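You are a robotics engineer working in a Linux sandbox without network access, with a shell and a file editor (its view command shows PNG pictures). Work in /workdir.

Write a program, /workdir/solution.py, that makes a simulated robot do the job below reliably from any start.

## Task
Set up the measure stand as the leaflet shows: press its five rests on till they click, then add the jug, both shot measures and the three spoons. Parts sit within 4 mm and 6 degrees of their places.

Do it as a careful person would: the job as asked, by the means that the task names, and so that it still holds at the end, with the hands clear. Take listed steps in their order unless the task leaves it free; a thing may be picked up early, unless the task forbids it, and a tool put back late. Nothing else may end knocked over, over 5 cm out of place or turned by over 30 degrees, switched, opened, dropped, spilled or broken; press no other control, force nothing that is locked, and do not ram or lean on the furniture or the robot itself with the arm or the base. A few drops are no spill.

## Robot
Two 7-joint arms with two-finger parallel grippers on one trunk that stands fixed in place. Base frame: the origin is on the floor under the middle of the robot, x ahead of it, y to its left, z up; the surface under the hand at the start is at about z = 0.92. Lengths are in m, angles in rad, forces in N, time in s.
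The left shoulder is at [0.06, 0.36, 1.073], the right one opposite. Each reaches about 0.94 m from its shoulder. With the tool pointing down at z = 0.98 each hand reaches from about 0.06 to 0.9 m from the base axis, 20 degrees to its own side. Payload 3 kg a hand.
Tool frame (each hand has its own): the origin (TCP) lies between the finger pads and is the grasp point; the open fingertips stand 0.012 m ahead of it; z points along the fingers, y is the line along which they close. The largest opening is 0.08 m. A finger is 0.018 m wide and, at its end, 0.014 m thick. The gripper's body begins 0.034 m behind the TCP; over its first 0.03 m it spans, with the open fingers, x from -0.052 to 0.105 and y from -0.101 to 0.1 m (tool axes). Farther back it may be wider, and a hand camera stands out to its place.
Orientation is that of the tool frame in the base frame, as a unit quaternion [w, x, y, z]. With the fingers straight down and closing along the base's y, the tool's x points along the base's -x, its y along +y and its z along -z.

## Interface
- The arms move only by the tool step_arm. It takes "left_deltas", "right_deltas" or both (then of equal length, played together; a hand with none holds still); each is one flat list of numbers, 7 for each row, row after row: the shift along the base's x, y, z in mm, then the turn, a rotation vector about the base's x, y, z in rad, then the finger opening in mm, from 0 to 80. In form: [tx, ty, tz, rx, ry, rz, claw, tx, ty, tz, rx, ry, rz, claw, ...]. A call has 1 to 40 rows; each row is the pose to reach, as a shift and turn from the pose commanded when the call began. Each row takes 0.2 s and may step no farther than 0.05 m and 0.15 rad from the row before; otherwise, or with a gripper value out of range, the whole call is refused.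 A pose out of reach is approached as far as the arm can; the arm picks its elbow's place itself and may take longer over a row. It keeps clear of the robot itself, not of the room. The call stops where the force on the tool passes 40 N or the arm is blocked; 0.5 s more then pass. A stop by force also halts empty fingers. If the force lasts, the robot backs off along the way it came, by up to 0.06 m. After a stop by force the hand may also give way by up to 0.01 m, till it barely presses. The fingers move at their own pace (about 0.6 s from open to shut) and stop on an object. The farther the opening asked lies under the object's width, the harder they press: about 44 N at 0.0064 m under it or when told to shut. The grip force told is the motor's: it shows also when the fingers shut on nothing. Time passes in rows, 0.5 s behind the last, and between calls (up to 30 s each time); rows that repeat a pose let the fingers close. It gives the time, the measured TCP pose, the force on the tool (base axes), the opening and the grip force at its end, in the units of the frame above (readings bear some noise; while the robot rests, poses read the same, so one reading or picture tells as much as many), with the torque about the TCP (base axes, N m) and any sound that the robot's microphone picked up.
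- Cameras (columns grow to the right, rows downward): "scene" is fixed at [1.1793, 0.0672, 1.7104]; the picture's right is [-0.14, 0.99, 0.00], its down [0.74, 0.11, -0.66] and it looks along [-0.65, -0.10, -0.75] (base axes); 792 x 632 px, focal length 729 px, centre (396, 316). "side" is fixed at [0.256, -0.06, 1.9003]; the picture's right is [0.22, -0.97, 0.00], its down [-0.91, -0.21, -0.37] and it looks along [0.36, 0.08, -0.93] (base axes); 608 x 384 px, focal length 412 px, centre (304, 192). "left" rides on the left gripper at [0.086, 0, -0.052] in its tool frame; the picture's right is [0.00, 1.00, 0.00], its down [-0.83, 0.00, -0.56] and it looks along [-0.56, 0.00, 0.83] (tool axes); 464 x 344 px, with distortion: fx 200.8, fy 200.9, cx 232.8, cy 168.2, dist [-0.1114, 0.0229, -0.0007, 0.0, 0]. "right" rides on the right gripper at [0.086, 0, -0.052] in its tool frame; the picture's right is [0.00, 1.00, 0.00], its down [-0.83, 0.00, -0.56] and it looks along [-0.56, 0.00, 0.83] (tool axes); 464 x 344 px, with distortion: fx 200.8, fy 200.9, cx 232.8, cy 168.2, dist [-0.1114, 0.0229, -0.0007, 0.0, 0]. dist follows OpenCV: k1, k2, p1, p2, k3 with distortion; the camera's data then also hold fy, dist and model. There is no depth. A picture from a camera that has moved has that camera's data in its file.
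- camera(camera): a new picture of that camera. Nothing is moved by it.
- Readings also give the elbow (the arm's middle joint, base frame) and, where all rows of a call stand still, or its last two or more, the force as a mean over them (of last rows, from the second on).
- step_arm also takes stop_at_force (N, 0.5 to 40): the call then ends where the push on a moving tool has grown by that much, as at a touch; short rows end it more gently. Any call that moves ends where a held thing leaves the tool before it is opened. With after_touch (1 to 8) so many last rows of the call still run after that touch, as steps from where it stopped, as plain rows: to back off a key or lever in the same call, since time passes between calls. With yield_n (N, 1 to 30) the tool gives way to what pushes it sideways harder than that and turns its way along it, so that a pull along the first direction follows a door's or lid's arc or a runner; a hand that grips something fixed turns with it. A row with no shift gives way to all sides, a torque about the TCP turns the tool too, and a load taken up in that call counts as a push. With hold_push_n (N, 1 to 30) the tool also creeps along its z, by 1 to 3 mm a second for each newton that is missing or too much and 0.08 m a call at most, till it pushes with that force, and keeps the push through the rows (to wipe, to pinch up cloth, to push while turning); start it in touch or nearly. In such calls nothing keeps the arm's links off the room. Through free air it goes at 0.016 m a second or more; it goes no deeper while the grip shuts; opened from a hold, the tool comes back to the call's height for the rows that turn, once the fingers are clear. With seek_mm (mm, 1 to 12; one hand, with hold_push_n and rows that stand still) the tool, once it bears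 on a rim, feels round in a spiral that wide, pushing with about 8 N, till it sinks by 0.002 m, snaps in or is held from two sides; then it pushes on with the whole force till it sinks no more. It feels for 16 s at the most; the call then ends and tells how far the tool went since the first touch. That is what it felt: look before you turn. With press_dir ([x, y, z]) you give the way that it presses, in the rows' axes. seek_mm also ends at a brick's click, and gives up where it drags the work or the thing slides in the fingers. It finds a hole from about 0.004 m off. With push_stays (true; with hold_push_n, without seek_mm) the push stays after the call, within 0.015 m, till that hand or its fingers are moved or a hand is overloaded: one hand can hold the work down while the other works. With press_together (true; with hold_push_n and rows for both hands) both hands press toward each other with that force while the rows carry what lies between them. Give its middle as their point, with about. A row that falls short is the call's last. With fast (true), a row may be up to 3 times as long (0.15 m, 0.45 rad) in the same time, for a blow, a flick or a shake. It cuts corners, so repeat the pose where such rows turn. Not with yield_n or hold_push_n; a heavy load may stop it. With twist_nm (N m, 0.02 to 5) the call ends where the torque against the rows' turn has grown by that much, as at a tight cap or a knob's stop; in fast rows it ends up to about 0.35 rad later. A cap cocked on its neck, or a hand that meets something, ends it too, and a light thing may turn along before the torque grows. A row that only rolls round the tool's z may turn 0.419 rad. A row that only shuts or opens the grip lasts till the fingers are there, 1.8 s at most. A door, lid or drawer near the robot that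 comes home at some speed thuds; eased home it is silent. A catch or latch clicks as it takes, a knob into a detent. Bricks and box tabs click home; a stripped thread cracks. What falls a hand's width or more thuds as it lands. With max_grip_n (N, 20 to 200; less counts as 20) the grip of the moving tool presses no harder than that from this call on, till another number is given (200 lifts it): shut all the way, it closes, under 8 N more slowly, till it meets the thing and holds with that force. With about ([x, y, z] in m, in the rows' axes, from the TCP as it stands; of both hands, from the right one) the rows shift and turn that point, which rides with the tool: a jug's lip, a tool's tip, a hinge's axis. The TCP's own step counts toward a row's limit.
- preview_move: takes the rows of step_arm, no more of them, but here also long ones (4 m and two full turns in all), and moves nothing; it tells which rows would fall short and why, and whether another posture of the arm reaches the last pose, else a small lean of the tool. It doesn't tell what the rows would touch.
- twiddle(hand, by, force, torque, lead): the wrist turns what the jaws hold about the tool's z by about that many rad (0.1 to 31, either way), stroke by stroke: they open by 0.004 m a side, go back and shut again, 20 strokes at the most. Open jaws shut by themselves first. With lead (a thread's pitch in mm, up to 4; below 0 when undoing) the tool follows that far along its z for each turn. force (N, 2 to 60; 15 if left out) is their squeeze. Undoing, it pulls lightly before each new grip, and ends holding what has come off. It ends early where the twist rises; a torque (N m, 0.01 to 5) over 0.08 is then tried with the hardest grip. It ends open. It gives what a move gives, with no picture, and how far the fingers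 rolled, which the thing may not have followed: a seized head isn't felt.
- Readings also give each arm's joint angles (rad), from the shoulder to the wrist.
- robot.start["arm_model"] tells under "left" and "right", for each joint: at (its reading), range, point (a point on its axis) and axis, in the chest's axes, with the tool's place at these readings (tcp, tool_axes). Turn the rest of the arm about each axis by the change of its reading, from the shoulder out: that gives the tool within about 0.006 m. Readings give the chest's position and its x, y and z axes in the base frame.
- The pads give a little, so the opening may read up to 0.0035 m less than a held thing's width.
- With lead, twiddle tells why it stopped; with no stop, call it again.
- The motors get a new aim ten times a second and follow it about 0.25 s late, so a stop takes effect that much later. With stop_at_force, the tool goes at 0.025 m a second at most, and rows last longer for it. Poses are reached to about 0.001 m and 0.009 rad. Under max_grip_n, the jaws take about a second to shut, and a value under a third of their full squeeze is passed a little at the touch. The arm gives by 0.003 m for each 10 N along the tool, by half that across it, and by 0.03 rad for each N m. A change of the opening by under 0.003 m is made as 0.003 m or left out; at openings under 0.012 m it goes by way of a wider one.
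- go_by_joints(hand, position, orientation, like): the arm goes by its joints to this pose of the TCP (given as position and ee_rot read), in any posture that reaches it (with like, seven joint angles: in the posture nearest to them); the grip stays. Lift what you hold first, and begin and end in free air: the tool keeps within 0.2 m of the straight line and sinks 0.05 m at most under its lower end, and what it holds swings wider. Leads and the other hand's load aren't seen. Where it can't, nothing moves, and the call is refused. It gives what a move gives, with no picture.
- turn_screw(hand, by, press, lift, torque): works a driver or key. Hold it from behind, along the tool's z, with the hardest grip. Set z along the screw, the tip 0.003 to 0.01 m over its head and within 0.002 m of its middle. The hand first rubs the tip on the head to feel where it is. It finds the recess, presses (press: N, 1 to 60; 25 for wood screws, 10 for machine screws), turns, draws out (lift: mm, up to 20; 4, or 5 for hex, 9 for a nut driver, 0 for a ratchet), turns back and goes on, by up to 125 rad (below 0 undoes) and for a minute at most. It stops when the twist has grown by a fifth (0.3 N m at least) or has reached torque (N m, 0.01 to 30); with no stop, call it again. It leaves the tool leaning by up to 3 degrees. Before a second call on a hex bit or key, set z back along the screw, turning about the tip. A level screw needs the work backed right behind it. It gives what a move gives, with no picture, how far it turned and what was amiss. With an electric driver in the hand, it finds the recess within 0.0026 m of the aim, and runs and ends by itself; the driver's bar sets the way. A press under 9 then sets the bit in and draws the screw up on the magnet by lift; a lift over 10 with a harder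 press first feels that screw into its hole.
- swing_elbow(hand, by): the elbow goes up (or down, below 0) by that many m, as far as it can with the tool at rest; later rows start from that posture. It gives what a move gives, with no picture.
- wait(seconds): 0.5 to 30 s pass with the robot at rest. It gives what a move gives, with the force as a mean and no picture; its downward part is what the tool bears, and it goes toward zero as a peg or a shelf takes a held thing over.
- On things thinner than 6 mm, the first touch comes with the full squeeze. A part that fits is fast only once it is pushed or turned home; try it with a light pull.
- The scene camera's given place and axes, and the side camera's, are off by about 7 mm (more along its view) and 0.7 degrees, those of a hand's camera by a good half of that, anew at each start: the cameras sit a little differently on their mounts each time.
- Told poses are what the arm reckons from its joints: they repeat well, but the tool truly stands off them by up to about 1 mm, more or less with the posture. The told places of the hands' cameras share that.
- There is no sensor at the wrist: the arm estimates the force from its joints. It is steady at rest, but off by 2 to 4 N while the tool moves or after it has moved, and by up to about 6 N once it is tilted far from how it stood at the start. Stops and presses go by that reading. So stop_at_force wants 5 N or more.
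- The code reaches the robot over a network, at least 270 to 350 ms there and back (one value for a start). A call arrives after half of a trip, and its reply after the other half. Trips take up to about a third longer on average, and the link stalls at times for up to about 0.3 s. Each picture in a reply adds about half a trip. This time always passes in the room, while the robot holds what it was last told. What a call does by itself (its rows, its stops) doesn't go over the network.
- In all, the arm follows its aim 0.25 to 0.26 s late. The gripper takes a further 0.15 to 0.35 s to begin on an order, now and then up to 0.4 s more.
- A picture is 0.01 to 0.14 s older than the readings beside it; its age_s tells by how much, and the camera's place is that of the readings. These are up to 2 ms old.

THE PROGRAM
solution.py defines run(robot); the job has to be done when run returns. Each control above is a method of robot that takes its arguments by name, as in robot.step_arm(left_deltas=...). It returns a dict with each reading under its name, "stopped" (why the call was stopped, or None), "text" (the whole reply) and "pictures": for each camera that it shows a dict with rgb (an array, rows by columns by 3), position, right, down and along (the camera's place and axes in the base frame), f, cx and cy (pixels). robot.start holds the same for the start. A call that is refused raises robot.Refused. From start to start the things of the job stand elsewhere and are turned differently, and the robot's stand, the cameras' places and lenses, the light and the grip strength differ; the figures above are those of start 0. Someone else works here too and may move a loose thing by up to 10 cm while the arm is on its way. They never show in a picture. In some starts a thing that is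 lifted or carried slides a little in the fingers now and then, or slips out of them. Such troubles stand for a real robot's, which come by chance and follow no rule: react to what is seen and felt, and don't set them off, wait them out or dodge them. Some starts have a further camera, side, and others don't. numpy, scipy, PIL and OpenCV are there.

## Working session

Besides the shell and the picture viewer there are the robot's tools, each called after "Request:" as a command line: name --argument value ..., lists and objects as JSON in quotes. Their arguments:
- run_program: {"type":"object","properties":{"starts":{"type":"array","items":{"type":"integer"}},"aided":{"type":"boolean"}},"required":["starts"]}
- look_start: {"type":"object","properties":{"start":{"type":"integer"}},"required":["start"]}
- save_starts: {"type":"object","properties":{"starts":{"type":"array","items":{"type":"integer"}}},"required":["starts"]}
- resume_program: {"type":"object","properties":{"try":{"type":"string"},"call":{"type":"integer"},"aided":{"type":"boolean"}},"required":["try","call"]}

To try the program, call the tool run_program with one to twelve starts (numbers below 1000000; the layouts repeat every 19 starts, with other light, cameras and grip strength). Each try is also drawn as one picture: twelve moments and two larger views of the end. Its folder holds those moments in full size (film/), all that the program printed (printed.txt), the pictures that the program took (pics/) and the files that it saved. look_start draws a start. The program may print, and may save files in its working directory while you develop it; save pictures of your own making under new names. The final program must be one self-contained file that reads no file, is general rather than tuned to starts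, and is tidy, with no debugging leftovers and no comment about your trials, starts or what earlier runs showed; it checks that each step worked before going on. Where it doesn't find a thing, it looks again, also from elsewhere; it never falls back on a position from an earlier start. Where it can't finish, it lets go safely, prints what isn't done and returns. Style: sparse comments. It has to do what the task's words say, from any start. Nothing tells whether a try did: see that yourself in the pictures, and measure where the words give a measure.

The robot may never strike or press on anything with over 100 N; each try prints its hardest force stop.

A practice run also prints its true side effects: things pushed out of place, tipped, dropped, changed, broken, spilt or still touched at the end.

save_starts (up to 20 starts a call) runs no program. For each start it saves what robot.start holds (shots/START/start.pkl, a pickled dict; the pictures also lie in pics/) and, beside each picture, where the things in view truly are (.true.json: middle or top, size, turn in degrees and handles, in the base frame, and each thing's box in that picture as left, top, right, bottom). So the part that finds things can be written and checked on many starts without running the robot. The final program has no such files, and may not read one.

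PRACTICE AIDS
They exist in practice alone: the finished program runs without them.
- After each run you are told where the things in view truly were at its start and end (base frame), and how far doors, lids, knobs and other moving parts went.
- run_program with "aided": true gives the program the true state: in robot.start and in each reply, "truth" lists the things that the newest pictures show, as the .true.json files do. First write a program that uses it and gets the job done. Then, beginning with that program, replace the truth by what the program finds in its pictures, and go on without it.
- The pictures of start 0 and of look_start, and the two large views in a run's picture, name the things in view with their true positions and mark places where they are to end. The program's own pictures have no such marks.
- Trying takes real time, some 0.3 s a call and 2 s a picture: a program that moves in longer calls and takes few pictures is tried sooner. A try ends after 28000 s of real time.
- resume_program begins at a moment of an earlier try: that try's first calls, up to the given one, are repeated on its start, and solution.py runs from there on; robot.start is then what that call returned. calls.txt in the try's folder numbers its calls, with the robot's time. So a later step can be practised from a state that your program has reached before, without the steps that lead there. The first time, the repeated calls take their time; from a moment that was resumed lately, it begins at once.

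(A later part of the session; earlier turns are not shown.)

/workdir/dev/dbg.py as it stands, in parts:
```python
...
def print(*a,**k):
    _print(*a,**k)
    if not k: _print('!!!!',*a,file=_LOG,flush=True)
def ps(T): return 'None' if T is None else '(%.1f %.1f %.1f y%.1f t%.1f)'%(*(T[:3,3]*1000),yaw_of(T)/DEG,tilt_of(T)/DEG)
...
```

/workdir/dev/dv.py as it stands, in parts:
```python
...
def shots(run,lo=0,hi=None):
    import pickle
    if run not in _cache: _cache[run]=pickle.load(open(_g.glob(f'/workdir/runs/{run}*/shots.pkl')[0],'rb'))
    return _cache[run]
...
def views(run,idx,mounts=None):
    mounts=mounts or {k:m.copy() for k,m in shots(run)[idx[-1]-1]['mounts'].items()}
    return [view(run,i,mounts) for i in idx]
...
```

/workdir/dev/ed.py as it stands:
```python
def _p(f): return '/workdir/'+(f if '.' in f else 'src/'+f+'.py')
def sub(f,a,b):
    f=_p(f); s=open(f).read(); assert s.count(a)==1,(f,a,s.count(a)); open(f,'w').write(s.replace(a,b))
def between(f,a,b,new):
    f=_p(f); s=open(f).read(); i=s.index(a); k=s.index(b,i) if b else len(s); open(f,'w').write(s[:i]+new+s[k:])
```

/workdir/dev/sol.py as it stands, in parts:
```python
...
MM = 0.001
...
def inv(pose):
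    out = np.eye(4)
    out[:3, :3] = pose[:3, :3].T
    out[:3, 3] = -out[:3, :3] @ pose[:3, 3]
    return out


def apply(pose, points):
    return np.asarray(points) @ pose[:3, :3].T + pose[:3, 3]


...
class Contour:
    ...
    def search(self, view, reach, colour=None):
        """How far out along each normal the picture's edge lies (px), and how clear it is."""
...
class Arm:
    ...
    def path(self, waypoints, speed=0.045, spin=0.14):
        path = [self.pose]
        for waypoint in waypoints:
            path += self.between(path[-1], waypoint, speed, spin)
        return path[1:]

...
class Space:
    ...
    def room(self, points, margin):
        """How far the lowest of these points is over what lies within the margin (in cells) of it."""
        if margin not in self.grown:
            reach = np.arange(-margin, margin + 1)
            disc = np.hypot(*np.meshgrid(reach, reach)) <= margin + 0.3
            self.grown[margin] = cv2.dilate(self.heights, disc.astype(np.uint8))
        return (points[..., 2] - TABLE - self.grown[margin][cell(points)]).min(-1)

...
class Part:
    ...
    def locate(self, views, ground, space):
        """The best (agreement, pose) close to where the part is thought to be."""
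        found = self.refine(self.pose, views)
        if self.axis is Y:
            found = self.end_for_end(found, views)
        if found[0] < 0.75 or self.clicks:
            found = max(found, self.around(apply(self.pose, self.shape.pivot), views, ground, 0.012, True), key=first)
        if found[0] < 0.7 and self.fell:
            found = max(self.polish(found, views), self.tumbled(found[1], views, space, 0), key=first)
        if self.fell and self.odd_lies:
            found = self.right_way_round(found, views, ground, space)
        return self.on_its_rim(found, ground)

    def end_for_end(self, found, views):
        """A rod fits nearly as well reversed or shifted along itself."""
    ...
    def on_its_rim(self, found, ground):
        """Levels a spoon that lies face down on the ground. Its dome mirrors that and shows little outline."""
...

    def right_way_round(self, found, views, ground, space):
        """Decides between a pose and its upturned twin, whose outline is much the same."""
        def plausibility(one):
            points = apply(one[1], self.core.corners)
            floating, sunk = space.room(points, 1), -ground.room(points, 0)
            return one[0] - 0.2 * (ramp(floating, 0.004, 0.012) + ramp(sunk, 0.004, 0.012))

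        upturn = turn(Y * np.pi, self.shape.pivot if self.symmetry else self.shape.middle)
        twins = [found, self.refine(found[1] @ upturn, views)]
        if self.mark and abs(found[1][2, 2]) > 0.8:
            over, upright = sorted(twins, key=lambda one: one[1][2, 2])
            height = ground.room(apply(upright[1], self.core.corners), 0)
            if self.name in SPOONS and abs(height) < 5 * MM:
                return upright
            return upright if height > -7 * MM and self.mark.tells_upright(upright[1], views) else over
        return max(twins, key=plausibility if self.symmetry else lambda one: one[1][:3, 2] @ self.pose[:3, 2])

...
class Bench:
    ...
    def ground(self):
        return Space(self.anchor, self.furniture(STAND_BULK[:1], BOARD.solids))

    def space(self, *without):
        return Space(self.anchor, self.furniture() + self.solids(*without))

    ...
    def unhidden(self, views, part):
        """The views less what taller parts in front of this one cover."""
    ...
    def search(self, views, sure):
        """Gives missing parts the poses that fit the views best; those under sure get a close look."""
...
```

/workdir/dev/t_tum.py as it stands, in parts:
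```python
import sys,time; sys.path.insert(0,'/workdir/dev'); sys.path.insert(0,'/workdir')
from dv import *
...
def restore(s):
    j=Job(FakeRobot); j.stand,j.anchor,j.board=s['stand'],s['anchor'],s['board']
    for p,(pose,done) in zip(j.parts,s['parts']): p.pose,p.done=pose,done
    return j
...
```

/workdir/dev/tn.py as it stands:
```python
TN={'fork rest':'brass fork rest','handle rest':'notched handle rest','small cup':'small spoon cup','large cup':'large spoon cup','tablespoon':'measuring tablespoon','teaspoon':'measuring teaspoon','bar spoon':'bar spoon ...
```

```bash
cd /workdir && grep -n -i "teaspoon\|search" runs/022_start102/log.txt | head -20; cat /tmp/j8.py; grep -n "CYCLE\|jug" runs/027_start153/log.txt | tail -60
```

```text
3: 120 search #26 board (-177.4 -122.8 -1.4 y-2.4 t0.0) fo fo ha sm la ta te ba si do ju
23: 387 search #55 board (-177.4 -126.2 -0.1 y-2.8 t0.0) fo ha sm la ta te ba si do ju
89:1070 search #127 board (-176.4 -125.0 0.4 y-2.0 t0.1) ta te ba si do ju
97:1180 LOSE teaspoon 0.20
98:1180 examine teaspoon r #140 0.20 None  
99:1180 MISSING teaspoon ['teaspoon']
101:1203 examine? teaspoon #147 0.39 (47.0 19.3 8.7 y-148.5 t7.9) err[224, -214, 7] ty-88.0 tt9 h0
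103:1214 examine? teaspoon #150 0.41 (28.2 28.2 15.1 y-32.4 t9.1) err[207, -144, 13] ty-88.0 tt9 h0
105:1223 examine? teaspoon #153 0.32 (-18.3 -4.8 14.6 y-89.6 t9.1) err[176, -207, 12] ty-88.0 tt9 h0
106:1223 search #153 board (-175.6 -125.7 0.5 y-1.8 t0.1) te? ba si do ju
108:1318 examine? teaspoon #180 0.75 (-160.5 165.4 2.2 y1.7 t9.5) err[0, 0, 1] ty-88.0 tt9 TAKEN
109:1318 search #180 board (-175.4 -124.9 -1.6 y-1.7 t0.1) te ba si do ju
110:1341 examine teaspoon r #183 0.73 (-161.1 166.4 1.0 y1.5 t9.6) err[0, 1, -1] ty-88.0 tt9 
111:1341 FINAL teaspoon r c2.6 (-161.7 195.8 16.2 y91.5 t15.6) -> (-9.8 -108.6 50.1 y90.0 t6.0) w15/23 r0
115:1386 examine teaspoon r #188 0.79 (-9.8 -135.4 30.7 y-0.2 t0.6) err[-1, 1, 0] ty-91.0 tt0 astray 0.3 0.6
116:1386 === CYCLE teaspoon
117:1386 MOVE teaspoon r c4.4 (-9.2 -99.3 49.2 y90.3 t13.6) -> (-299.0 380.5 18.2 y29.9 t13.1) w15/23 r8
118:1434 examine teaspoon r #193 0.71 (-332.3 363.3 1.1 y-61.0 t8.8) err[0, 1, -1] ty-151.0 tt9 
119:1434 FINAL teaspoon r c4.6 (-306.9 377.9 17.4 y28.9 t20.8) -> (-9.8 -108.6 50.8 y90.0 t12.0) w15/23 r0
121:1464 FELL teaspoon (-27.1 -110.3 65.7 y-3.0 t0.2)
exec(open('/tmp/j7.py').read().split("for name,truth")[0])
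C=j.unexplained([view(ix[c],mounts) for c in (579,581,583)],jug)
t=time.time(); sc,p=jug.tumbled(shift(.66,.07,.95),C,j.space(),0.05); print('rummage %.2f'%sc,ps(p),err(p,lying),time.time()-t)
196:1915 examine jug l #256 0.47 None  
197:1915 MISSING jug ['jug']
200:1985   tumbled jug #263 0 0.25 (-104.2 451.9 33.9 y-174.2 t86.8) err[-11, 13, -14] ty91.0 tt83 3s
201:1985   SENSE jug #263 0.51 t83 -> 0.51 t83
202:1985 examine? jug #263 0.44 (-136.3 410.4 38.3 y-159.0 t83.6) err[-1, 7, 3] ty91.0 tt83 h0
203:2005   tumbled jug #266 0 0.25 (-52.6 462.8 31.7 y-155.6 t69.2) err[26, 22, 4] ty91.0 tt83 3s
204:2005   SENSE jug #266 0.53 t94 -> 0.53 t94
205:2005 examine? jug #266 0.46 (-5.6 390.8 60.5 y138.9 t94.4) err[21, 0, 13] ty91.0 tt83 h0
206:2025   tumbled jug #269 0 0.28 (-62.3 444.3 35.9 y-143.4 t82.2) err[26, 4, -4] ty91.0 tt83 2s
207:2025   SENSE jug #269 0.50 t96 -> 0.50 t96
208:2025 examine? jug #269 0.43 (-7.8 391.0 63.5 y138.5 t95.6) err[19, 0, 15] ty91.0 tt83 h0
209:2045   tumbled jug #272 0 0.35 (-76.2 465.9 32.3 y-136.8 t71.9) err[9, 25, 5] ty91.0 tt83 4s
210:2045   SENSE jug #272 0.52 t83 -> 0.52 t83
211:2045 examine? jug #272 0.45 (-136.4 410.2 38.3 y-158.9 t83.5) err[-1, 7, 3] ty91.0 tt83 h0
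213:2064   tumbled jug #275 0.05 0.36 (-155.2 385.7 31.8 y-135.0 t65.9) err[-19, -8, 9] ty91.0 tt83 28s
214:2101   tumbled jug #278 0 0.24 (-131.5 451.5 49.4 y-157.0 t90.4) err[-27, 18, -2] ty91.0 tt83 3s
215:2101   SENSE jug #278 0.44 t74 -> 0.44 t74
216:2101 examine? jug #278 0.37 (-148.7 396.7 30.7 y-146.7 t73.6) err[-12, 0, 3] ty91.0 tt83 h0
218:2240   tumbled jug #305 0 0.34 (-74.1 472.1 26.7 y-140.8 t63.8) err[9, 33, 5] ty91.0 tt83 3s
219:2240   SENSE jug #305 0.52 t83 -> 0.52 t83
220:2240 examine? jug #305 0.45 (-135.8 410.5 38.8 y-158.7 t83.1) err[-1, 7, 3] ty91.0 tt83 h0
221:2260   tumbled jug #308 0 0.25 (-73.3 456.5 39.0 y46.6 t77.8) err[-5, 22, 25] ty91.0 tt83 2s
222:2260   SENSE jug #308 0.51 t97 -> 0.51 t97
223:2260 examine? jug #308 0.44 (-7.6 395.5 58.3 y143.8 t97.5) err[19, 4, 8] ty91.0 tt83 h0
224:2280   tumbled jug #311 0 0.36 (-80.7 467.1 37.0 y-134.8 t72.5) err[7, 26, 8] ty91.0 tt83 3s
225:2280   SENSE jug #311 0.52 t83 -> 0.52 t83
226:2280 examine? jug #311 0.45 (-135.8 410.8 38.5 y-159.0 t83.1) err[-1, 8, 2] ty91.0 tt83 h0
227:2299   tumbled jug #314 0 0.27 (-67.5 466.5 40.8 y-149.3 t68.8) err[21, 26, 11] ty91.0 tt83 3s
228:2299   SENSE jug #314 0.48 t99 -> 0.48 t99
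229:2299 examine? jug #314 0.41 (-9.2 397.2 59.2 y145.4 t99.1) err[18, 5, 7] ty91.0 tt83 h0
230:2318   tumbled jug #317 0 0.23 (-46.4 407.3 17.3 y178.2 t41.7) err[66, -8, 18] ty91.0 tt83 2s
231:2318   SENSE jug #317 0.34 t89 -> 0.34 t89
232:2318 examine? jug #317 0.27 (7.1 369.4 53.1 y122.4 t89.3) err[34, -4, 9] ty91.0 tt83 h0
233:2337   tumbled jug #320 0 0.24 (-89.7 448.4 44.3 y-124.0 t85.1) err[7, 9, 3] ty91.0 tt83 3s
234:2337   SENSE jug #320 0.53 t83 -> 0.53 t83
235:2337 examine? jug #320 0.46 (-136.2 410.4 39.3 y-158.3 t83.0) err[-1, 7, 3] ty91.0 tt83 h0
237:2337 MISSING jug ['jug']
238:2398   tumbled jug #327 0 0.29 (-84.5 450.0 51.8 y-133.1 t85.9) err[13, 12, 7] ty91.0 tt83 3s
239:2398   SENSE jug #327 0.50 t83 -> 0.50 t83
240:2398 examine? jug #327 0.50 (-135.9 409.8 38.9 y-158.0 t83.2) err[-1, 7, 3] ty91.0 tt83 h1
241:2417   tumbled jug #330 0 0.27 (-62.9 444.9 33.9 y-147.3 t82.2) err[24, 4, -8] ty91.0 tt83 3s
242:2417   SENSE jug #330 0.51 t95 -> 0.51 t95
243:2417 examine? jug #330 0.51 (-6.1 390.7 62.4 y138.2 t94.8) err[21, 0, 13] ty91.0 tt83 h2
244:2437   tumbled jug #333 0 0.28 (-88.3 450.4 52.5 y-128.9 t86.3) err[10, 12, 8] ty91.0 tt83 3s
245:2437   SENSE jug #333 0.53 t83 -> 0.53 t83
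246:2437 examine? jug #333 0.53 (-136.1 410.5 39.1 y-158.5 t83.2) err[-1, 7, 3] ty91.0 tt83 h3
247:2457   tumbled jug #336 0 0.24 (-42.4 451.4 32.2 y69.4 t77.0) err[14, 18, 11] ty91.0 tt83 3s
248:2457   SENSE jug #336 0.52 t95 -> 0.52 t95
249:2457 examine? jug #336 0.52 (-5.9 388.7 64.5 y136.0 t94.9) err[21, -1, 15] ty91.0 tt83 h4
250:2478   tumbled jug #339 0 0.28 (-75.1 445.8 44.4 y-141.6 t80.7) err[14, 5, 5] ty91.0 tt83 3s
251:2478   SENSE jug #339 0.54 t83 -> 0.54 t83
252:2478 examine? jug #339 0.54 (-135.2 411.3 38.7 y-159.2 t83.1) err[-1, 8, 3] ty91.0 tt83 h5
254:2496   tumbled jug #342 0.05 0.33 (-78.2 480.5 38.9 y-135.3 t84.5) err[10, 40, -2] ty91.0 tt83 27s
255:2532   tumbled jug #345 0 0.34 (-81.5 497.5 46.3 y-138.2 t83.4) err[7, 57, 5] ty91.0 tt83 4s
256:2532   SENSE jug #345 0.37 t83 -> 0.37 t83
257:2532 examine? jug #345 0.37 (-73.8 480.5 28.2 y-132.6 t83.9) err[14, 39, -11] ty91.0 tt83 h5
258:2554   tumbled jug #348 0 0.23 (-108.6 452.4 34.7 y177.0 t83.1) err[-16, 13, -10] ty91.0 tt83 3s
259:2554   SENSE jug #348 0.51 t83 -> 0.51 t83
260:2554 examine jug l #348 0.51 (-135.7 411.4 38.5 y-159.5 t83.2) err[-1, 8, 2] ty91.0 tt83 
261:2554 MOVE jug l c4.6 (-39.0 337.7 27.0 y-91.9 t27.2) -> (-196.8 164.4 26.6 y-91.9 t27.2) w12/24 r0
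```

```bash
cd /workdir && cat src/f_space.py; grep -n "def jug_shape" -A22 src/b_shapes.py; grep -n "class Shape" -A22 src/b_shapes.py; grep -n "CYCLE\|jug" runs/027_start153/log.txt | sed -n '/CYCLE topple/,$p' | head -30;  grep -n "CYCLE\|jug" runs/027_start154/log.txt | grep -v "tumbled\|SENSE" | tail -24
```

```text
# ---------------------------------------------------------------- free space

LEAFLET = [box((x, 215), (-212, 212), (max((x - 78) / 0.51, 30),)) for x in range(79, 215, 2)]
# The bar's other things, in the stand's frame: bottles, shaker and ice behind, tools and a glass to the right,
# fruit and a press to the left. The ends of the counter are out of bounds.
FAR = 1200
SURROUNDINGS = [*(circle(41, 300, 224, y) for y in (273, 393, 503)), box((224, 500), (-FAR, FAR), (300,)),
                box((170, 224), (590, FAR), (300,)), box((148, 224), (-FAR, -212), (200,)),
                box((60, 224), (-FAR, -440), (150,)), box((-60, 150), (-FAR, -203), (16,)),
                box((-152, 0), (-FAR, -323), (24,)), box((-100, 100), (-FAR, -580), (135,)),
                box((-700, 0), (-FAR, -650), (80,)), box((-250, 200), (610, FAR), (80,)),
                box((-700, 0), (700, FAR), (80,)), box((-700, 224), (860, FAR), (400,))]
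FRONT_EDGE = -0.45


def skin(solid, spacing):
    """Points all over a convex solid."""
    points = []
    for a, b, c in solid[ConvexHull(solid, qhull_options="QJ").simplices]:
        n = int(np.linalg.norm([b - a, c - b, a - c], axis=1).max() / spacing) + 1
        i, j = np.triu_indices(n + 1)
        points.append(a + (np.outer(i, b - a) + np.outer(j - i, c - a)) / n)
    points = np.vstack([solid, *points])
    thinned = np.unique(np.round(points / spacing).astype(int), axis=0, return_index=True)[1]
    return np.vstack([solid, points[thinned]])


CAMERA = apply(shift(0.086, 0, -0.052) @ turn(-Y * 34 * DEG), box((-13, 13), (-13, 13), (0, -26)))
BODY = np.vstack([skin(solid, 0.011) for solid in (
    box((-32, 32), (-102, 102), (-35, -100)), box((-52, -32), (-18, 18), (-45.5, -100)),
    CAMERA, box((32, 108), (-13, 13), (-75, -125)))]
    + [skin(lathe([(45, -100), (62, -150), (75, -270)], n=16), 0.025)])
FINGER = np.vstack([skin(solid, 0.004) for solid in finger_solids(0)[:3]])


def finger_points(gap):
    finger = FINGER + Y * gap / 2
    return np.vstack([finger, finger * [1, -1, 1]])


FINGER_SWEEP = np.vstack([finger_points(gap) for gap in (0, 0.04, 0.08)])


def cell(points):
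    """The rows and columns of the table's grid that lie under these points."""
    return tuple(np.clip(((points[..., k] - AREA[0, k]) / CELL + 0.5).astype(np.int32), 0, GRID[k] - 1) for k in (0, 1))


def height_map(solids):
    heights = np.zeros(GRID, np.float32)
    for solid in sorted(solids, key=lambda s: s[:, 2].max()):
        hull = cv2.convexHull(((solid[:, :2] - AREA[0]) / CELL)[:, ::-1].astype(np.float32))
        cv2.fillConvexPoly(heights, np.round(hull * 8).astype(np.int32), float(solid[:, 2].max() - TABLE), shift=3)
    return heights


class Space:
    """A height map of what stands on the table; it is open where none of the bar's other things is."""

    def __init__(self, anchor, solids):
        foreign = height_map(apply(anchor, solid) for solid in LEAFLET + SURROUNDINGS)
        self.open, self.heights = foreign == 0, np.maximum(foreign, height_map(solids))
        self.grown = {0: self.heights}

    def height(self, spot):
        return self.heights[cell(spot)]

    def levels(self, spot, radius, highest):
        """The heights over the table at which something near this spot may rest."""
        reach = int(radius / CELL)
        i, j = np.clip((spot[:2] - AREA[0]) / CELL, reach, np.array(GRID) - reach - 1).astype(int)
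        near = np.minimum(self.heights[i - reach:i + reach + 1, j - reach:j + reach + 1], highest)
        return np.arange(near.min(), near.max() + 0.002, 0.004)

    def room(self, points, margin):
        """How far the lowest of these points is over what lies within the margin (in cells) of it."""
        if margin not in self.grown:
            reach = np.arange(-margin, margin + 1)
            disc = np.hypot(*np.meshgrid(reach, reach)) <= margin + 0.3
            self.grown[margin] = cv2.dilate(self.heights, disc.astype(np.uint8))
        return (points[..., 2] - TABLE - self.grown[margin][cell(points)]).min(-1)

    def room_at(self, poses, points, margin):
        poses, points = np.asarray(poses, np.float32), points.astype(np.float32)
        return self.room(points @ poses[..., :3, :3].swapaxes(-1, -2) + poses[..., None, :3, 3], margin)

    def safe_height(self, poses, load=None):
        """The least heights of the TCP at which the hand, open or with its load, passes freely."""
        poses = np.asarray(poses)
        points, spare = (FINGER_SWEEP, 0.01) if load is None else (load, 0.02)
        room = np.minimum(self.room_at(poses, BODY, 7) - 0.016, self.room_at(poses, points, 5) - spare)
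        return poses[..., 2, 3] - room

    def above(self, pose, rise=0.0, load=None):
        """The first free pose straight over this one."""
        return at_height(shift(Z * rise) @ pose, self.safe_height(pose, load))

    def route(self, arm, start, goal, load=None):
        """Poses that lead up, across and down, no higher than need be."""
        ways = []
        for corner in (goal, shift((start - goal)[:3, 3]) @ goal, shift((goal - start)[:3, 3]) @ start):
            way = [start, *arm.between(start, corner, 0.03), *arm.between(corner, goal, 0.03)]
            heights = maximum_filter1d(self.safe_height(way, load), 3)
            if load is None and distance(start, goal)[0] > 0.12:
                heights = np.maximum(heights, TABLE + 0.135)
            heights = np.minimum(np.maximum.accumulate(heights), np.maximum.accumulate(heights[::-1])[::-1])
            way = [at_height(pose, height) for pose, height in zip(way, heights)]
            ways.append((heights.max() + 0.015 * bool(ways) + (not arm.reaches(np.array(way)).all()), way))
        return min(ways, key=first)[1]


def at_height(pose, height):
    return shift(0, 0, max(height - pose[2, 3], 0)) @ pose


107:def jug_shape():
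108-    """Its handle points along y; of the clear body only the rim shows, from either side."""
109-    def rim(radius):
110-        points = circle(radius, 108, n=72)
111-        spout = np.exp(-(np.arctan2(points[:, 0], -points[:, 1]) / (18 * DEG)) ** 2)
112-        points[:, :2] *= 1 + spout[:, None] * 12.3 / radius
113-        return points
114-
115-    ball = lathe([(5.9 * np.sin(a), 5.9 * np.cos(a)) for a in np.linspace(0.15, 3, 7)], n=12)
116-    path = np.array([(0, 54, 98.8), (0, 75, 99), (0, 90.4, 88), (0, 90, 65), (0, 87.2, 36), (0, 72, 27.7), (0, 47, 24)])
117-    handle = [np.vstack([ball + a * MM, ball + b * MM]) for a, b in zip(path, path[1:])]
118-    wires = [loop(rim(radius)[::way], Z * way, sign) for way in (1, -1) for radius, sign in ((51, 1), (48.6, -1))]
119-    return Shape(handle, wires, "dark", [np.vstack([circle(38, 0), rim(51)])])
120-
121-
122-STAND_TOP, PEG_TOP = 14, 21.7
123-RINGS = {"jug": (16, 105, 40), "double measure": (40, 25, 20), "single measure": (-8, -12, 20)}
124-PEGS = ((-52, 90), (-52, -60), (46, -75), (-18, -75), (37.3, -135), (-9.8, -135))
125-
126-
127-def stand_shape():
128-    wires = [loop(circle(3.05, PEG_TOP, x, y, n=16), Z, -1) for x, y in PEGS]
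129-    for x, y, r in RINGS.values():
3:class Shape:
4-    """Convex solids, whose joint outline shows, and wires: edges seen from the side they face.
5-
6-    An edge's sign is 1 where the shape's colour lies inside it, -1 where outside, 0 if unknown.
7-    """
8-
9-    def __init__(self, solids, wires=(), colour=None, glass=()):
10-        self.solids, self.wires, self.colour = solids, wires, colour
11-        self.bulk = [*solids, *glass]
12-        self.corners = np.vstack(self.bulk)
13-        self.middle = (self.corners.min(0) + self.corners.max(0)) / 2
14-        self.pivot = wires[0][0][1:].mean(0) if wires else self.middle
15-        self.radius = np.linalg.norm(self.corners - self.middle, axis=1).max()
16-
17-    def edges(self, relative, spacing):
18-        """Points, tangents and signs along the edges that a camera sees."""
19-        def flatten(points):
20-            seen = apply(relative, points)
21-            return seen[:, :2] / np.maximum(seen[:, 2:], 0.005)
22-
23-        def walk(path):
24-            length = np.r_[0, np.cumsum(np.linalg.norm(np.diff(np.clip(flatten(path), -3, 3), axis=0), axis=1))]
25-            at = np.arange(min(spacing, length[-1]) / 2, length[-1], spacing)
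170:1686 === CYCLE topple
171:1686 MOVE jug l c2.9 (-12.0 141.1 111.1 y-141.2 t13.4) -> (-69.1 366.8 67.4 y19.6 t47.8) w2/20 r0
173:1724 LOSE jug 0.58
174:1724 MISSING jug ['jug']
175:1776   tumbled jug #238 0 0.22 (-111.8 456.2 49.3 y178.8 t84.7) err[-22, 17, 4] ty91.0 tt83 3s
176:1776   SENSE jug #238 0.52 t83 -> 0.52 t83
177:1776 examine? jug #238 0.52 (-136.2 410.4 37.8 y-159.0 t83.3) err[-1, 7, 3] ty91.0 tt83 h1
178:1796   tumbled jug #241 0 0.33 (-69.9 471.9 37.8 y-143.7 t69.7) err[10, 31, 12] ty91.0 tt83 3s
179:1796   SENSE jug #241 0.51 t83 -> 0.51 t83
180:1796 examine? jug #241 0.51 (-136.1 410.6 38.0 y-159.3 t83.5) err[-1, 8, 3] ty91.0 tt83 h2
181:1815   tumbled jug #244 0 0.27 (-59.5 462.2 42.8 y-153.4 t74.3) err[27, 21, 9] ty91.0 tt83 2s
182:1815   SENSE jug #244 0.46 t99 -> 0.46 t99
183:1815 examine? jug #244 0.46 (-9.3 397.0 57.4 y145.8 t98.7) err[18, 5, 7] ty91.0 tt83 h2
184:1835   tumbled jug #247 0 0.27 (-46.2 451.9 32.8 y-154.6 t79.2) err[32, 11, -4] ty91.0 tt83 3s
185:1835   SENSE jug #247 0.52 t95 -> 0.52 t95
186:1835 examine? jug #247 0.52 (-7.8 388.3 66.3 y135.5 t95.4) err[19, -2, 17] ty91.0 tt83 h3
188:1854   tumbled jug #250 0.05 0.25 (-105.9 456.3 44.5 y-179.4 t86.1) err[-16, 17, -3] ty91.0 tt83 30s
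189:1893   tumbled jug #253 0 0.16 (-75.1 443.8 44.5 y74.0 t83.0) err[-5, 5, 22] ty91.0 tt83 3s
190:1893   SENSE jug #253 0.54 t96 -> 0.54 t96
191:1893 examine jug l #253 0.54 (-8.8 387.8 68.0 y135.0 t95.4) err[19, -3, 18] ty91.0 tt83 
192:!!!! The jug: there is no room to take hold of it
193:1915   tumbled jug #256 0 0.29 (-48.9 457.9 45.2 y-156.6 t79.1) err[33, 17, 7] ty91.0 tt83 2s
194:1915   SENSE jug #256 0.54 t96 -> 0.54 t96
195:1915 LOSE jug 0.54
196:1915 examine jug l #256 0.47 None  
197:1915 MISSING jug ['jug']
200:1985   tumbled jug #263 0 0.25 (-104.2 451.9 33.9 y-174.2 t86.8) err[-11, 13, -14] ty91.0 tt83 3s
201:1985   SENSE jug #263 0.51 t83 -> 0.51 t83
202:1985 examine? jug #263 0.44 (-136.3 410.4 38.3 y-159.0 t83.6) err[-1, 7, 3] ty91.0 tt83 h0
203:2005   tumbled jug #266 0 0.25 (-52.6 462.8 31.7 y-155.6 t69.2) err[26, 22, 4] ty91.0 tt83 3s
155:1728 examine? jug #215 0.45 (-56.2 466.1 37.6 y-124.4 t82.8) err[-6, 2, 3] ty166.0 tt83 h0
158:1748 examine? jug #218 0.30 (-73.3 340.7 55.5 y-69.8 t98.1) err[-9, -16, 6] ty166.0 tt83 h0
161:1768 examine? jug #221 0.30 (-48.3 309.3 31.1 y-50.9 t79.0) err[-2, -42, 0] ty166.0 tt83 h0
167:1949 examine? jug #251 0.46 (-56.8 466.0 39.0 y-124.8 t83.2) err[-5, 2, 3] ty166.0 tt83 h0
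170:1969 examine? jug #254 0.33 (-75.2 342.8 56.6 y-71.7 t99.4) err[-8, -15, 6] ty166.0 tt83 h0
173:1988 examine? jug #257 0.46 (-57.0 465.8 38.7 y-124.5 t82.7) err[-5, 2, 3] ty166.0 tt83 h0
176:2011 examine? jug #260 0.31 (-328.4 -570.1 32.7 y-172.2 t87.2) err[-321, -1019, 2] ty166.0 tt83 h0
180:2037 examine? jug #263 0.00 (168.0 -132.6 63.8 y147.5 t92.1) err[158, -533, 26] ty166.0 tt83 h0
182:2037 MISSING jug ['jug']
185:2107 examine? jug #270 0.46 (-54.2 466.5 40.3 y-124.9 t83.0) err[-5, 2, 4] ty166.0 tt83 h0
188:2127 examine? jug #273 0.37 (-72.1 349.6 57.8 y-75.7 t102.2) err[-2, -12, 3] ty166.0 tt83 h0
191:2147 examine? jug #276 0.34 (-73.5 348.5 60.9 y-74.8 t103.6) err[-5, -13, 5] ty166.0 tt83 h0
194:2167 examine? jug #279 0.29 (-43.2 309.9 37.8 y-47.8 t81.1) err[0, -42, 3] ty166.0 tt83 h0
197:2186 examine? jug #282 0.26 (-102.6 380.2 60.1 y-45.3 t99.2) err[-4, -36, 9] ty166.0 tt83 h0
203:2362 examine? jug #312 0.43 (-55.4 466.0 37.7 y-124.7 t82.6) err[-5, 2, 3] ty166.0 tt83 h0
206:2380 examine? jug #315 0.46 (-55.6 465.8 38.3 y-124.7 t82.8) err[-5, 1, 3] ty166.0 tt83 h0
209:2399 examine? jug #318 0.30 (-73.5 336.5 57.5 y-69.0 t96.5) err[-8, -20, 9] ty166.0 tt83 h0
212:2418 examine? jug #321 0.36 (-72.6 348.8 56.4 y-74.8 t101.8) err[-2, -12, 3] ty166.0 tt83 h0
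214:2418 MISSING jug ['jug']
217:2479 examine? jug #328 0.46 (-55.7 466.1 38.0 y-124.8 t83.1) err[-5, 2, 3] ty166.0 tt83 h0
220:2498 examine? jug #331 0.46 (-56.2 466.2 38.5 y-124.7 t83.2) err[-6, 2, 3] ty166.0 tt83 h0
223:2516 examine? jug #334 0.35 (-73.9 348.5 56.9 y-75.6 t102.4) err[-3, -13, 3] ty166.0 tt83 h0
226:2535 examine? jug #337 0.30 (-73.1 336.7 57.7 y-68.7 t97.1) err[-9, -20, 9] ty166.0 tt83 h0
229:2554 examine? jug #340 0.31 (-44.5 310.1 39.2 y-46.1 t82.1) err[-1, -41, 5] ty166.0 tt83 h0
```

```bash
cd /workdir && export OMP_NUM_THREADS=1 && cat > /tmp/e2.py <<'E'
import sys; sys.path.insert(0,'/workdir/dev')
from ed import *
sub('g_parts','''        return self.on_its_rim(found, ground)

    def end_for_end''','''        return self.on_both_ends(found, ground) if self.name == "jug" else self.on_its_rim(found, ground)

    def end_for_end''')
sub('g_parts','''    def right_way_round(self''','''    def on_both_ends(self, found, ground):
        """Little of a lying jug shows, so it speaks for a pose if rim and base both rest on the ground."""
        score, pose = found
        resting = all(abs(ground.room(apply(pose, end), 0)) < 6 * MM for end in self.core.bulk)
        return score + 0.09 * resting, pose

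    def right_way_round(self''')
E
python3 /tmp/e2.py && cat src/[a-z]_*.py > dev/sol.py && cat > /tmp/t4.py <<'E'
import sys; sys.path.insert(0,'/workdir/dev')
from t_tum import *
import re
for run,ends in (('027_start153',(238,244,247,250,253,263,278,317)),('027_start154',(215,218,221,251,260,273,276))):
    S=shots(run); log=open(f'/workdir/runs/{run}/log.txt').read()
    for e in ends:
        m=re.search(r'examine\?? jug (?:. )?#%d (\S+) \((\S+) (\S+) (\S+) y(\S+) t(\S+)\)'%e,log)
        if not m: continue
        V=views(run,[e-2,e-1,e]); j=restore(V[0].s); jug=j.parts[-1]; jug.fell=True
        if jug.pose is None: continue
        sc,p=jug.locate(j.unhidden(V,jug),j.ground(),j.space(jug))
        print(run,e,m.group(1),'-> %.2f'%sc,ps(inv(j.stand)@p),[round(float(j.ground().room(apply(p,x),0))*1000,1) for x in jug.core.bulk],flush=True)
E
timeout 570 python3 /tmp/t4.py
```

```text
027_start153 238 0.52 -> 0.61 [-136.2  410.4   37.8] yaw -159.0 tilt 83.3 [-0.7, -0.5]
027_start153 244 0.46 -> 0.46 [ -9.3 397.   57.4] yaw 145.8 tilt 98.7 [-9.8, 19.4]
027_start153 247 0.52 -> 0.52 [ -7.8 388.3  66.3] yaw 135.5 tilt 95.4 [4.9, 28.1]
027_start153 253 0.54 -> 0.54 [ -8.8 387.8  68. ] yaw 135.0 tilt 95.4 [6.4, 29.7]
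027_start153 263 0.44 -> 0.60 [-136.3  410.4   38.3] yaw -159.0 tilt 83.6 [-0.7, -0.1]
027_start153 278 0.37 -> 0.44 [-148.7  396.7   30.7] yaw -146.7 tilt 73.6 [11.7, -6.5]
027_start153 317 0.27 -> 0.34 [  7.1 369.4  53.1] yaw 122.4 tilt 89.3 [1.5, 13.2]
027_start154 215 0.45 -> 0.54 [-56.2 466.1  37.6] yaw -124.4 tilt 82.8 [0.0, -1.2]
027_start154 218 0.30 -> 0.30 [-73.3 340.7  55.5] yaw -69.8 tilt 98.1 [-11.1, 17.5]
027_start154 221 0.30 -> 0.30 [-48.3 309.3  31.1] yaw -50.9 tilt 79.0 [0.9, -6.7]
027_start154 251 0.46 -> 0.55 [-56.8 466.   39. ] yaw -124.8 tilt 83.2 [0.3, -0.3]
027_start154 260 0.31 -> 0.31 [-328.4 -570.1   32.7] yaw -172.2 tilt 87.2 [-74.7, 1.5]
027_start154 273 0.37 -> 0.37 [-72.1 349.6  57.8] yaw -75.7 tilt 102.2 [-17.5, 18.9]
027_start154 276 0.34 -> 0.34 [-73.5 348.5  60.9] yaw -74.8 tilt 103.6 [-16.7, 22.2]
```

```bash
cd /workdir && ./build.sh && cat src/a_geom.py src/e_arm.py && python3 -m pyflakes solution.py 2>&1 | head; awk 'length>120{print FILENAME": "FNR}' solution.py; grep -n "open(\|truth\|pickle\|debug\|TODO" solution.py
```

```text
"""Sets up the measure stand as its leaflet shows.

Parts are found by fitting their shapes to the hand cameras' pictures. Poses are 4x4 matrices in
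the base frame; a part's origin is the middle of its underside, with z up.
"""
import copy
import dataclasses
import itertools

import cv2
import numpy as np
from scipy.ndimage import maximum_filter1d
from scipy.spatial import ConvexHull
from scipy.spatial.transform import Rotation

MM = 0.001
DEG = np.pi / 180
X, Y, Z = np.eye(3)
DOWN = np.diag([-1.0, 1, -1, 1])
HANDS = ("right", "left")


class Trouble(Exception):
    """A step did not work; the scene has to be looked at again."""


# ---------------------------------------------------------------- geometry

def first(item):
    return item[0]


def unit(v):
    return v / np.maximum(np.linalg.norm(v, axis=-1, keepdims=True), 1e-12)


def shift(*xyz):
    pose = np.eye(4)
    pose[:3, 3] = xyz[0] if len(xyz) == 1 else xyz
    return pose


def turn(vector, about=None):
    pose = np.eye(4)
    pose[:3, :3] = cv2.Rodrigues(np.asarray(vector, float))[0]
    if about is not None:
        pose[:3, 3] = about - pose[:3, :3] @ about
    return pose


def inv(pose):
    out = np.eye(4)
    out[:3, :3] = pose[:3, :3].T
    out[:3, 3] = -out[:3, :3] @ pose[:3, 3]
    return out


def apply(pose, points):
    return np.asarray(points) @ pose[:3, :3].T + pose[:3, 3]


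def offset(a, b):
    """The turn and the shift, in base axes, that lead from pose a to pose b."""
    return np.r_[Rotation.from_matrix(b[:3, :3] @ a[:3, :3].T).as_rotvec(), b[:3, 3] - a[:3, 3]]


def nudge(pose, step):
    return shift(step[3:]) @ turn(step[:3], pose[:3, 3]) @ pose


def distance(a, b):
    step = offset(a, b)
    return np.linalg.norm(step[3:]), np.linalg.norm(step[:3])


def wrap(angle, period=2 * np.pi):
    return (angle + period / 2) % period - period / 2


def yaw_of(pose):
    return np.arctan2(pose[..., 1, 0] - pose[..., 0, 1], pose[..., 0, 0] + pose[..., 1, 1])


def tilt_of(pose):
    return np.arccos(np.clip(pose[..., 2, 2], -1, 1))


def swing(a, b):
    """The least turn that takes direction a to direction b."""
    axis = np.cross(a, b)
    return turn(unit(axis) * np.arctan2(np.linalg.norm(axis), a @ b))


def directions(spacing):
    """Unit vectors spread evenly, about this angle apart."""
    n = int(4 * np.pi / spacing ** 2)
    z, angle = np.linspace(1, -1, n), np.arange(n) * np.pi * (3 - np.sqrt(5))
    return np.c_[np.sqrt(1 - z * z) * np.cos(angle), np.sqrt(1 - z * z) * np.sin(angle), z]


def disc(radius, step, levels=(0,)):
    """Shifts on a grid within a level circle, at each of these heights."""
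    ticks = np.arange(-int(radius / step + 0.01), int(radius / step + 0.01) + 1) * step
    return np.array([(x, y, z) for x in ticks for y in ticks for z in levels if np.hypot(x, y) <= radius * 1.2])


def box(xs, ys, zs):
    return np.array(list(itertools.product(xs, ys, zs)), float) * MM


def circle(r, z, x=0, y=0, ry=None, n=36):
    a = np.arange(n) * 2 * np.pi / n
    return np.c_[x + r * np.cos(a), y + (ry or r) * np.sin(a), np.full(n, z)] * MM


def lathe(profile, x=0, y=0, n=36):
    return np.vstack([circle(r, z, x, y, n=n) for r, z in profile])


# ---------------------------------------------------------------- arms

def tool_pose(position, yaw=0.0, pitch=0.0, roll=0.0):
    """Fingers down; a positive pitch swings them toward the camera's side."""
    return shift(position) @ turn(Z * yaw) @ turn(X * roll) @ turn(Y * pitch) @ DOWN


class Arm:
    def __init__(self, rig, hand):
        self.rig, self.hand = rig, hand
        self.side = 1 if hand == "left" else -1
        self.opening, self.loaded, self.shunned = 0.08, False, []
        self.parking = tool_pose([0.35, 0.55 * self.side, 1.22])
        start = rig.robot.start
        self.shoulder = start["chest position"] + start["arm_model"][hand]["point"][0] @ np.array(start["chest axes"])

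    def reading(self, name):
        return np.array(self.rig.reply[f"{self.hand}_{name}"], float)

    @property
    def pose(self):
        pose = shift(self.reading("position"))
        pose[:3, :3] = Rotation.from_quat(np.roll(self.reading("ee_rot"), -1)).as_matrix()
        return pose

    @property
    def gap(self):
        return float(self.reading("finger_gap"))

    @property
    def empty(self):
        return self.gap < 0.7 * MM or "left the tool" in str(self.rig.reply.get("stopped"))

    def wrist(self, poses):
        """Where the forearm ends at these tool poses."""
        along = poses[..., :3, 2]
        flange = poses[..., :3, 3] - 0.207 * along
        back = self.shoulder - flange
        return flange + 0.088 * unit(back - (back * along).sum(-1, keepdims=True) * along)

    def stretch(self, poses):
        """How far the arm is stretched at these tool poses: 0 is folded, 1 is straight."""
        return (np.linalg.norm(self.wrist(poses) - self.shoulder, axis=-1) - 0.22) / (0.719 - 0.22)

    def reaches(self, poses):
        return np.abs(self.stretch(poses) - 0.53) < 0.45

    def elbow_room(self, poses):
        """How far the wrist is from the other arm's shoulder."""
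        ends = (self.wrist(poses), poses[..., :3, 3] - 0.207 * poses[..., :3, 2])
        return np.min([np.linalg.norm(end[..., :2] - self.shoulder[:2] * [1, -1], axis=-1) for end in ends], 0)

    def twist(self, poses):
        """How far the wrist is wound from the middle of its range."""
        reach = poses[..., :3, 3] - self.shoulder
        return wrap(yaw_of(poses @ DOWN) - np.arctan2(reach[..., 1], reach[..., 0]) + self.side * np.pi / 4)

    def wind(self, pose):
        """The pose's yaw, counted within the wrist's range, and its lean."""
        reach = pose[:3, 3] - self.shoulder
        yaw = np.arctan2(reach[1], reach[0]) - self.side * np.pi / 4 + self.twist(pose)
        return yaw, Rotation.from_matrix((turn(-Z * yaw) @ pose @ DOWN)[:3, :3]).as_rotvec()

    def between(self, a, b, speed=0.045, spin=0.14):
        """Poses from a to b that never wind the wrist past its ends."""
        (yaw_a, lean_a), (yaw_b, lean_b) = self.wind(a), self.wind(b)
        if abs(wrap(yaw_b - yaw_a)) < 0.3:
            yaw_b = yaw_a + wrap(yaw_b - yaw_a)
        n = int(max(distance(a, b)[0] / speed, (abs(yaw_b - yaw_a) + np.linalg.norm(lean_b - lean_a)) / spin)) + 1
        return [shift(a[:3, 3] + k * (b - a)[:3, 3]) @ turn(Z * (yaw_a + k * (yaw_b - yaw_a)))
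                @ turn(lean_a + k * (lean_b - lean_a)) @ DOWN for k in np.arange(1, n + 1) / n]

    def path(self, waypoints, speed=0.045, spin=0.14):
        path = [self.pose]
        for waypoint in waypoints:
            path += self.between(path[-1], waypoint, speed, spin)
        return path[1:]

    def rows(self, poses):
        here, rows, last = self.pose, [], np.zeros(3)
        for pose in poses:
            step = offset(here, pose)
            last = min((step[:3] + k * 2 * np.pi * unit(step[:3]) for k in (0, 1, -1)),
                       key=lambda vector: np.linalg.norm(vector - last))
            rows += [*(step[3:] / MM), *last, self.opening / MM]
        return {f"{self.hand}_deltas": [float(x) for x in rows]}

    def send(self, poses, **options):
        for i in range(0, len(poses), 20):
            rows = self.rows(self.between(self.pose, poses[i], 0.048, 0.145)[:-1] + poses[i:i + 20])
            reply = self.rig.call("step_arm", **rows, **options)
            if self.loaded and self.empty:
                self.loaded = False
                raise Trouble("it slipped out of the fingers")
            if reply["stopped"]:
                break
        return reply

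    def move(self, *waypoints, speed=0.045, **options):
        return self.send(self.path(waypoints, speed), **options)

    def can_follow(self, waypoints):
        try:
            reply = self.rig.robot.preview_move(**self.rows(self.path(waypoints, 0.2, 0.6)))
        except self.rig.robot.Refused:
            return False
        return "would fall short" not in reply["text"]

    def touch(self, target, force):
        """Goes gently toward a pose; gives how far short of it something stopped the tool."""
        self.move(target, speed=0.005, stop_at_force=force)
        return distance(self.pose, target)[0]

    def push(self, force, **options):
        return self.send([self.pose] * 10, hold_push_n=force, press_dir=[0, 0, -1], **options)

    def relax(self):
        """Takes back what the aim lies beyond a thing that the tool presses down on."""
        load = self.reading("force")[2]
        if load > 6:
            self.send([shift(Z * 0.55 * MM * (load - 3)) @ self.pose] * 2)

    def unwind(self):
        self.rig.call("go_by_joints", hand=self.hand, position=self.pose[:3, 3].tolist(), orientation=[0, 0, 1, 0],
                      like=[-0.5, -0.6, 0, 2.3, 0, 1.3, -0.5])

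    def settle(self, target):
        """Takes out what the arm lags behind its aim."""
        for _ in range(3):
            gone, turned = distance(self.pose, target)
            if gone < 0.45 * MM and turned < 0.006 or gone > 0.01:
                return
            self.send([target])

    def set_fingers(self, opening):
        self.opening, self.loaded = float(np.clip(opening, 0, 0.08)), False
        self.send([self.pose] * 2)


class Rig:
    """The robot, with its latest reply."""

    def __init__(self, robot):
        self.robot, self.reply = robot, robot.start
        self.arms = {hand: Arm(self, hand) for hand in HANDS}
        self.mounts = {hand: np.eye(4) for hand in HANDS}
        self.clicked, self.pops = False, []

    def call(self, name, **arguments):
        try:
            self.reply = getattr(self.robot, name)(**arguments)
        except self.robot.Refused as refusal:
            raise Trouble(f"{name} was refused: {refusal}")
        heard = str(self.reply.get("heard"))
        self.clicked |= "snap" in heard or "click" in heard
        if "pop" in heard:
            self.pops += [arm.pose[:3, 3] for arm in self.arms.values()]
        return self.reply

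    def look(self, hand):
        arm = self.arms[hand]
        picture = self.robot.camera(camera=hand)["pictures"][hand]
        return View(picture, hand, arm.pose, arm.gap, self.mounts)
python3.13: No module named pyflakes
```

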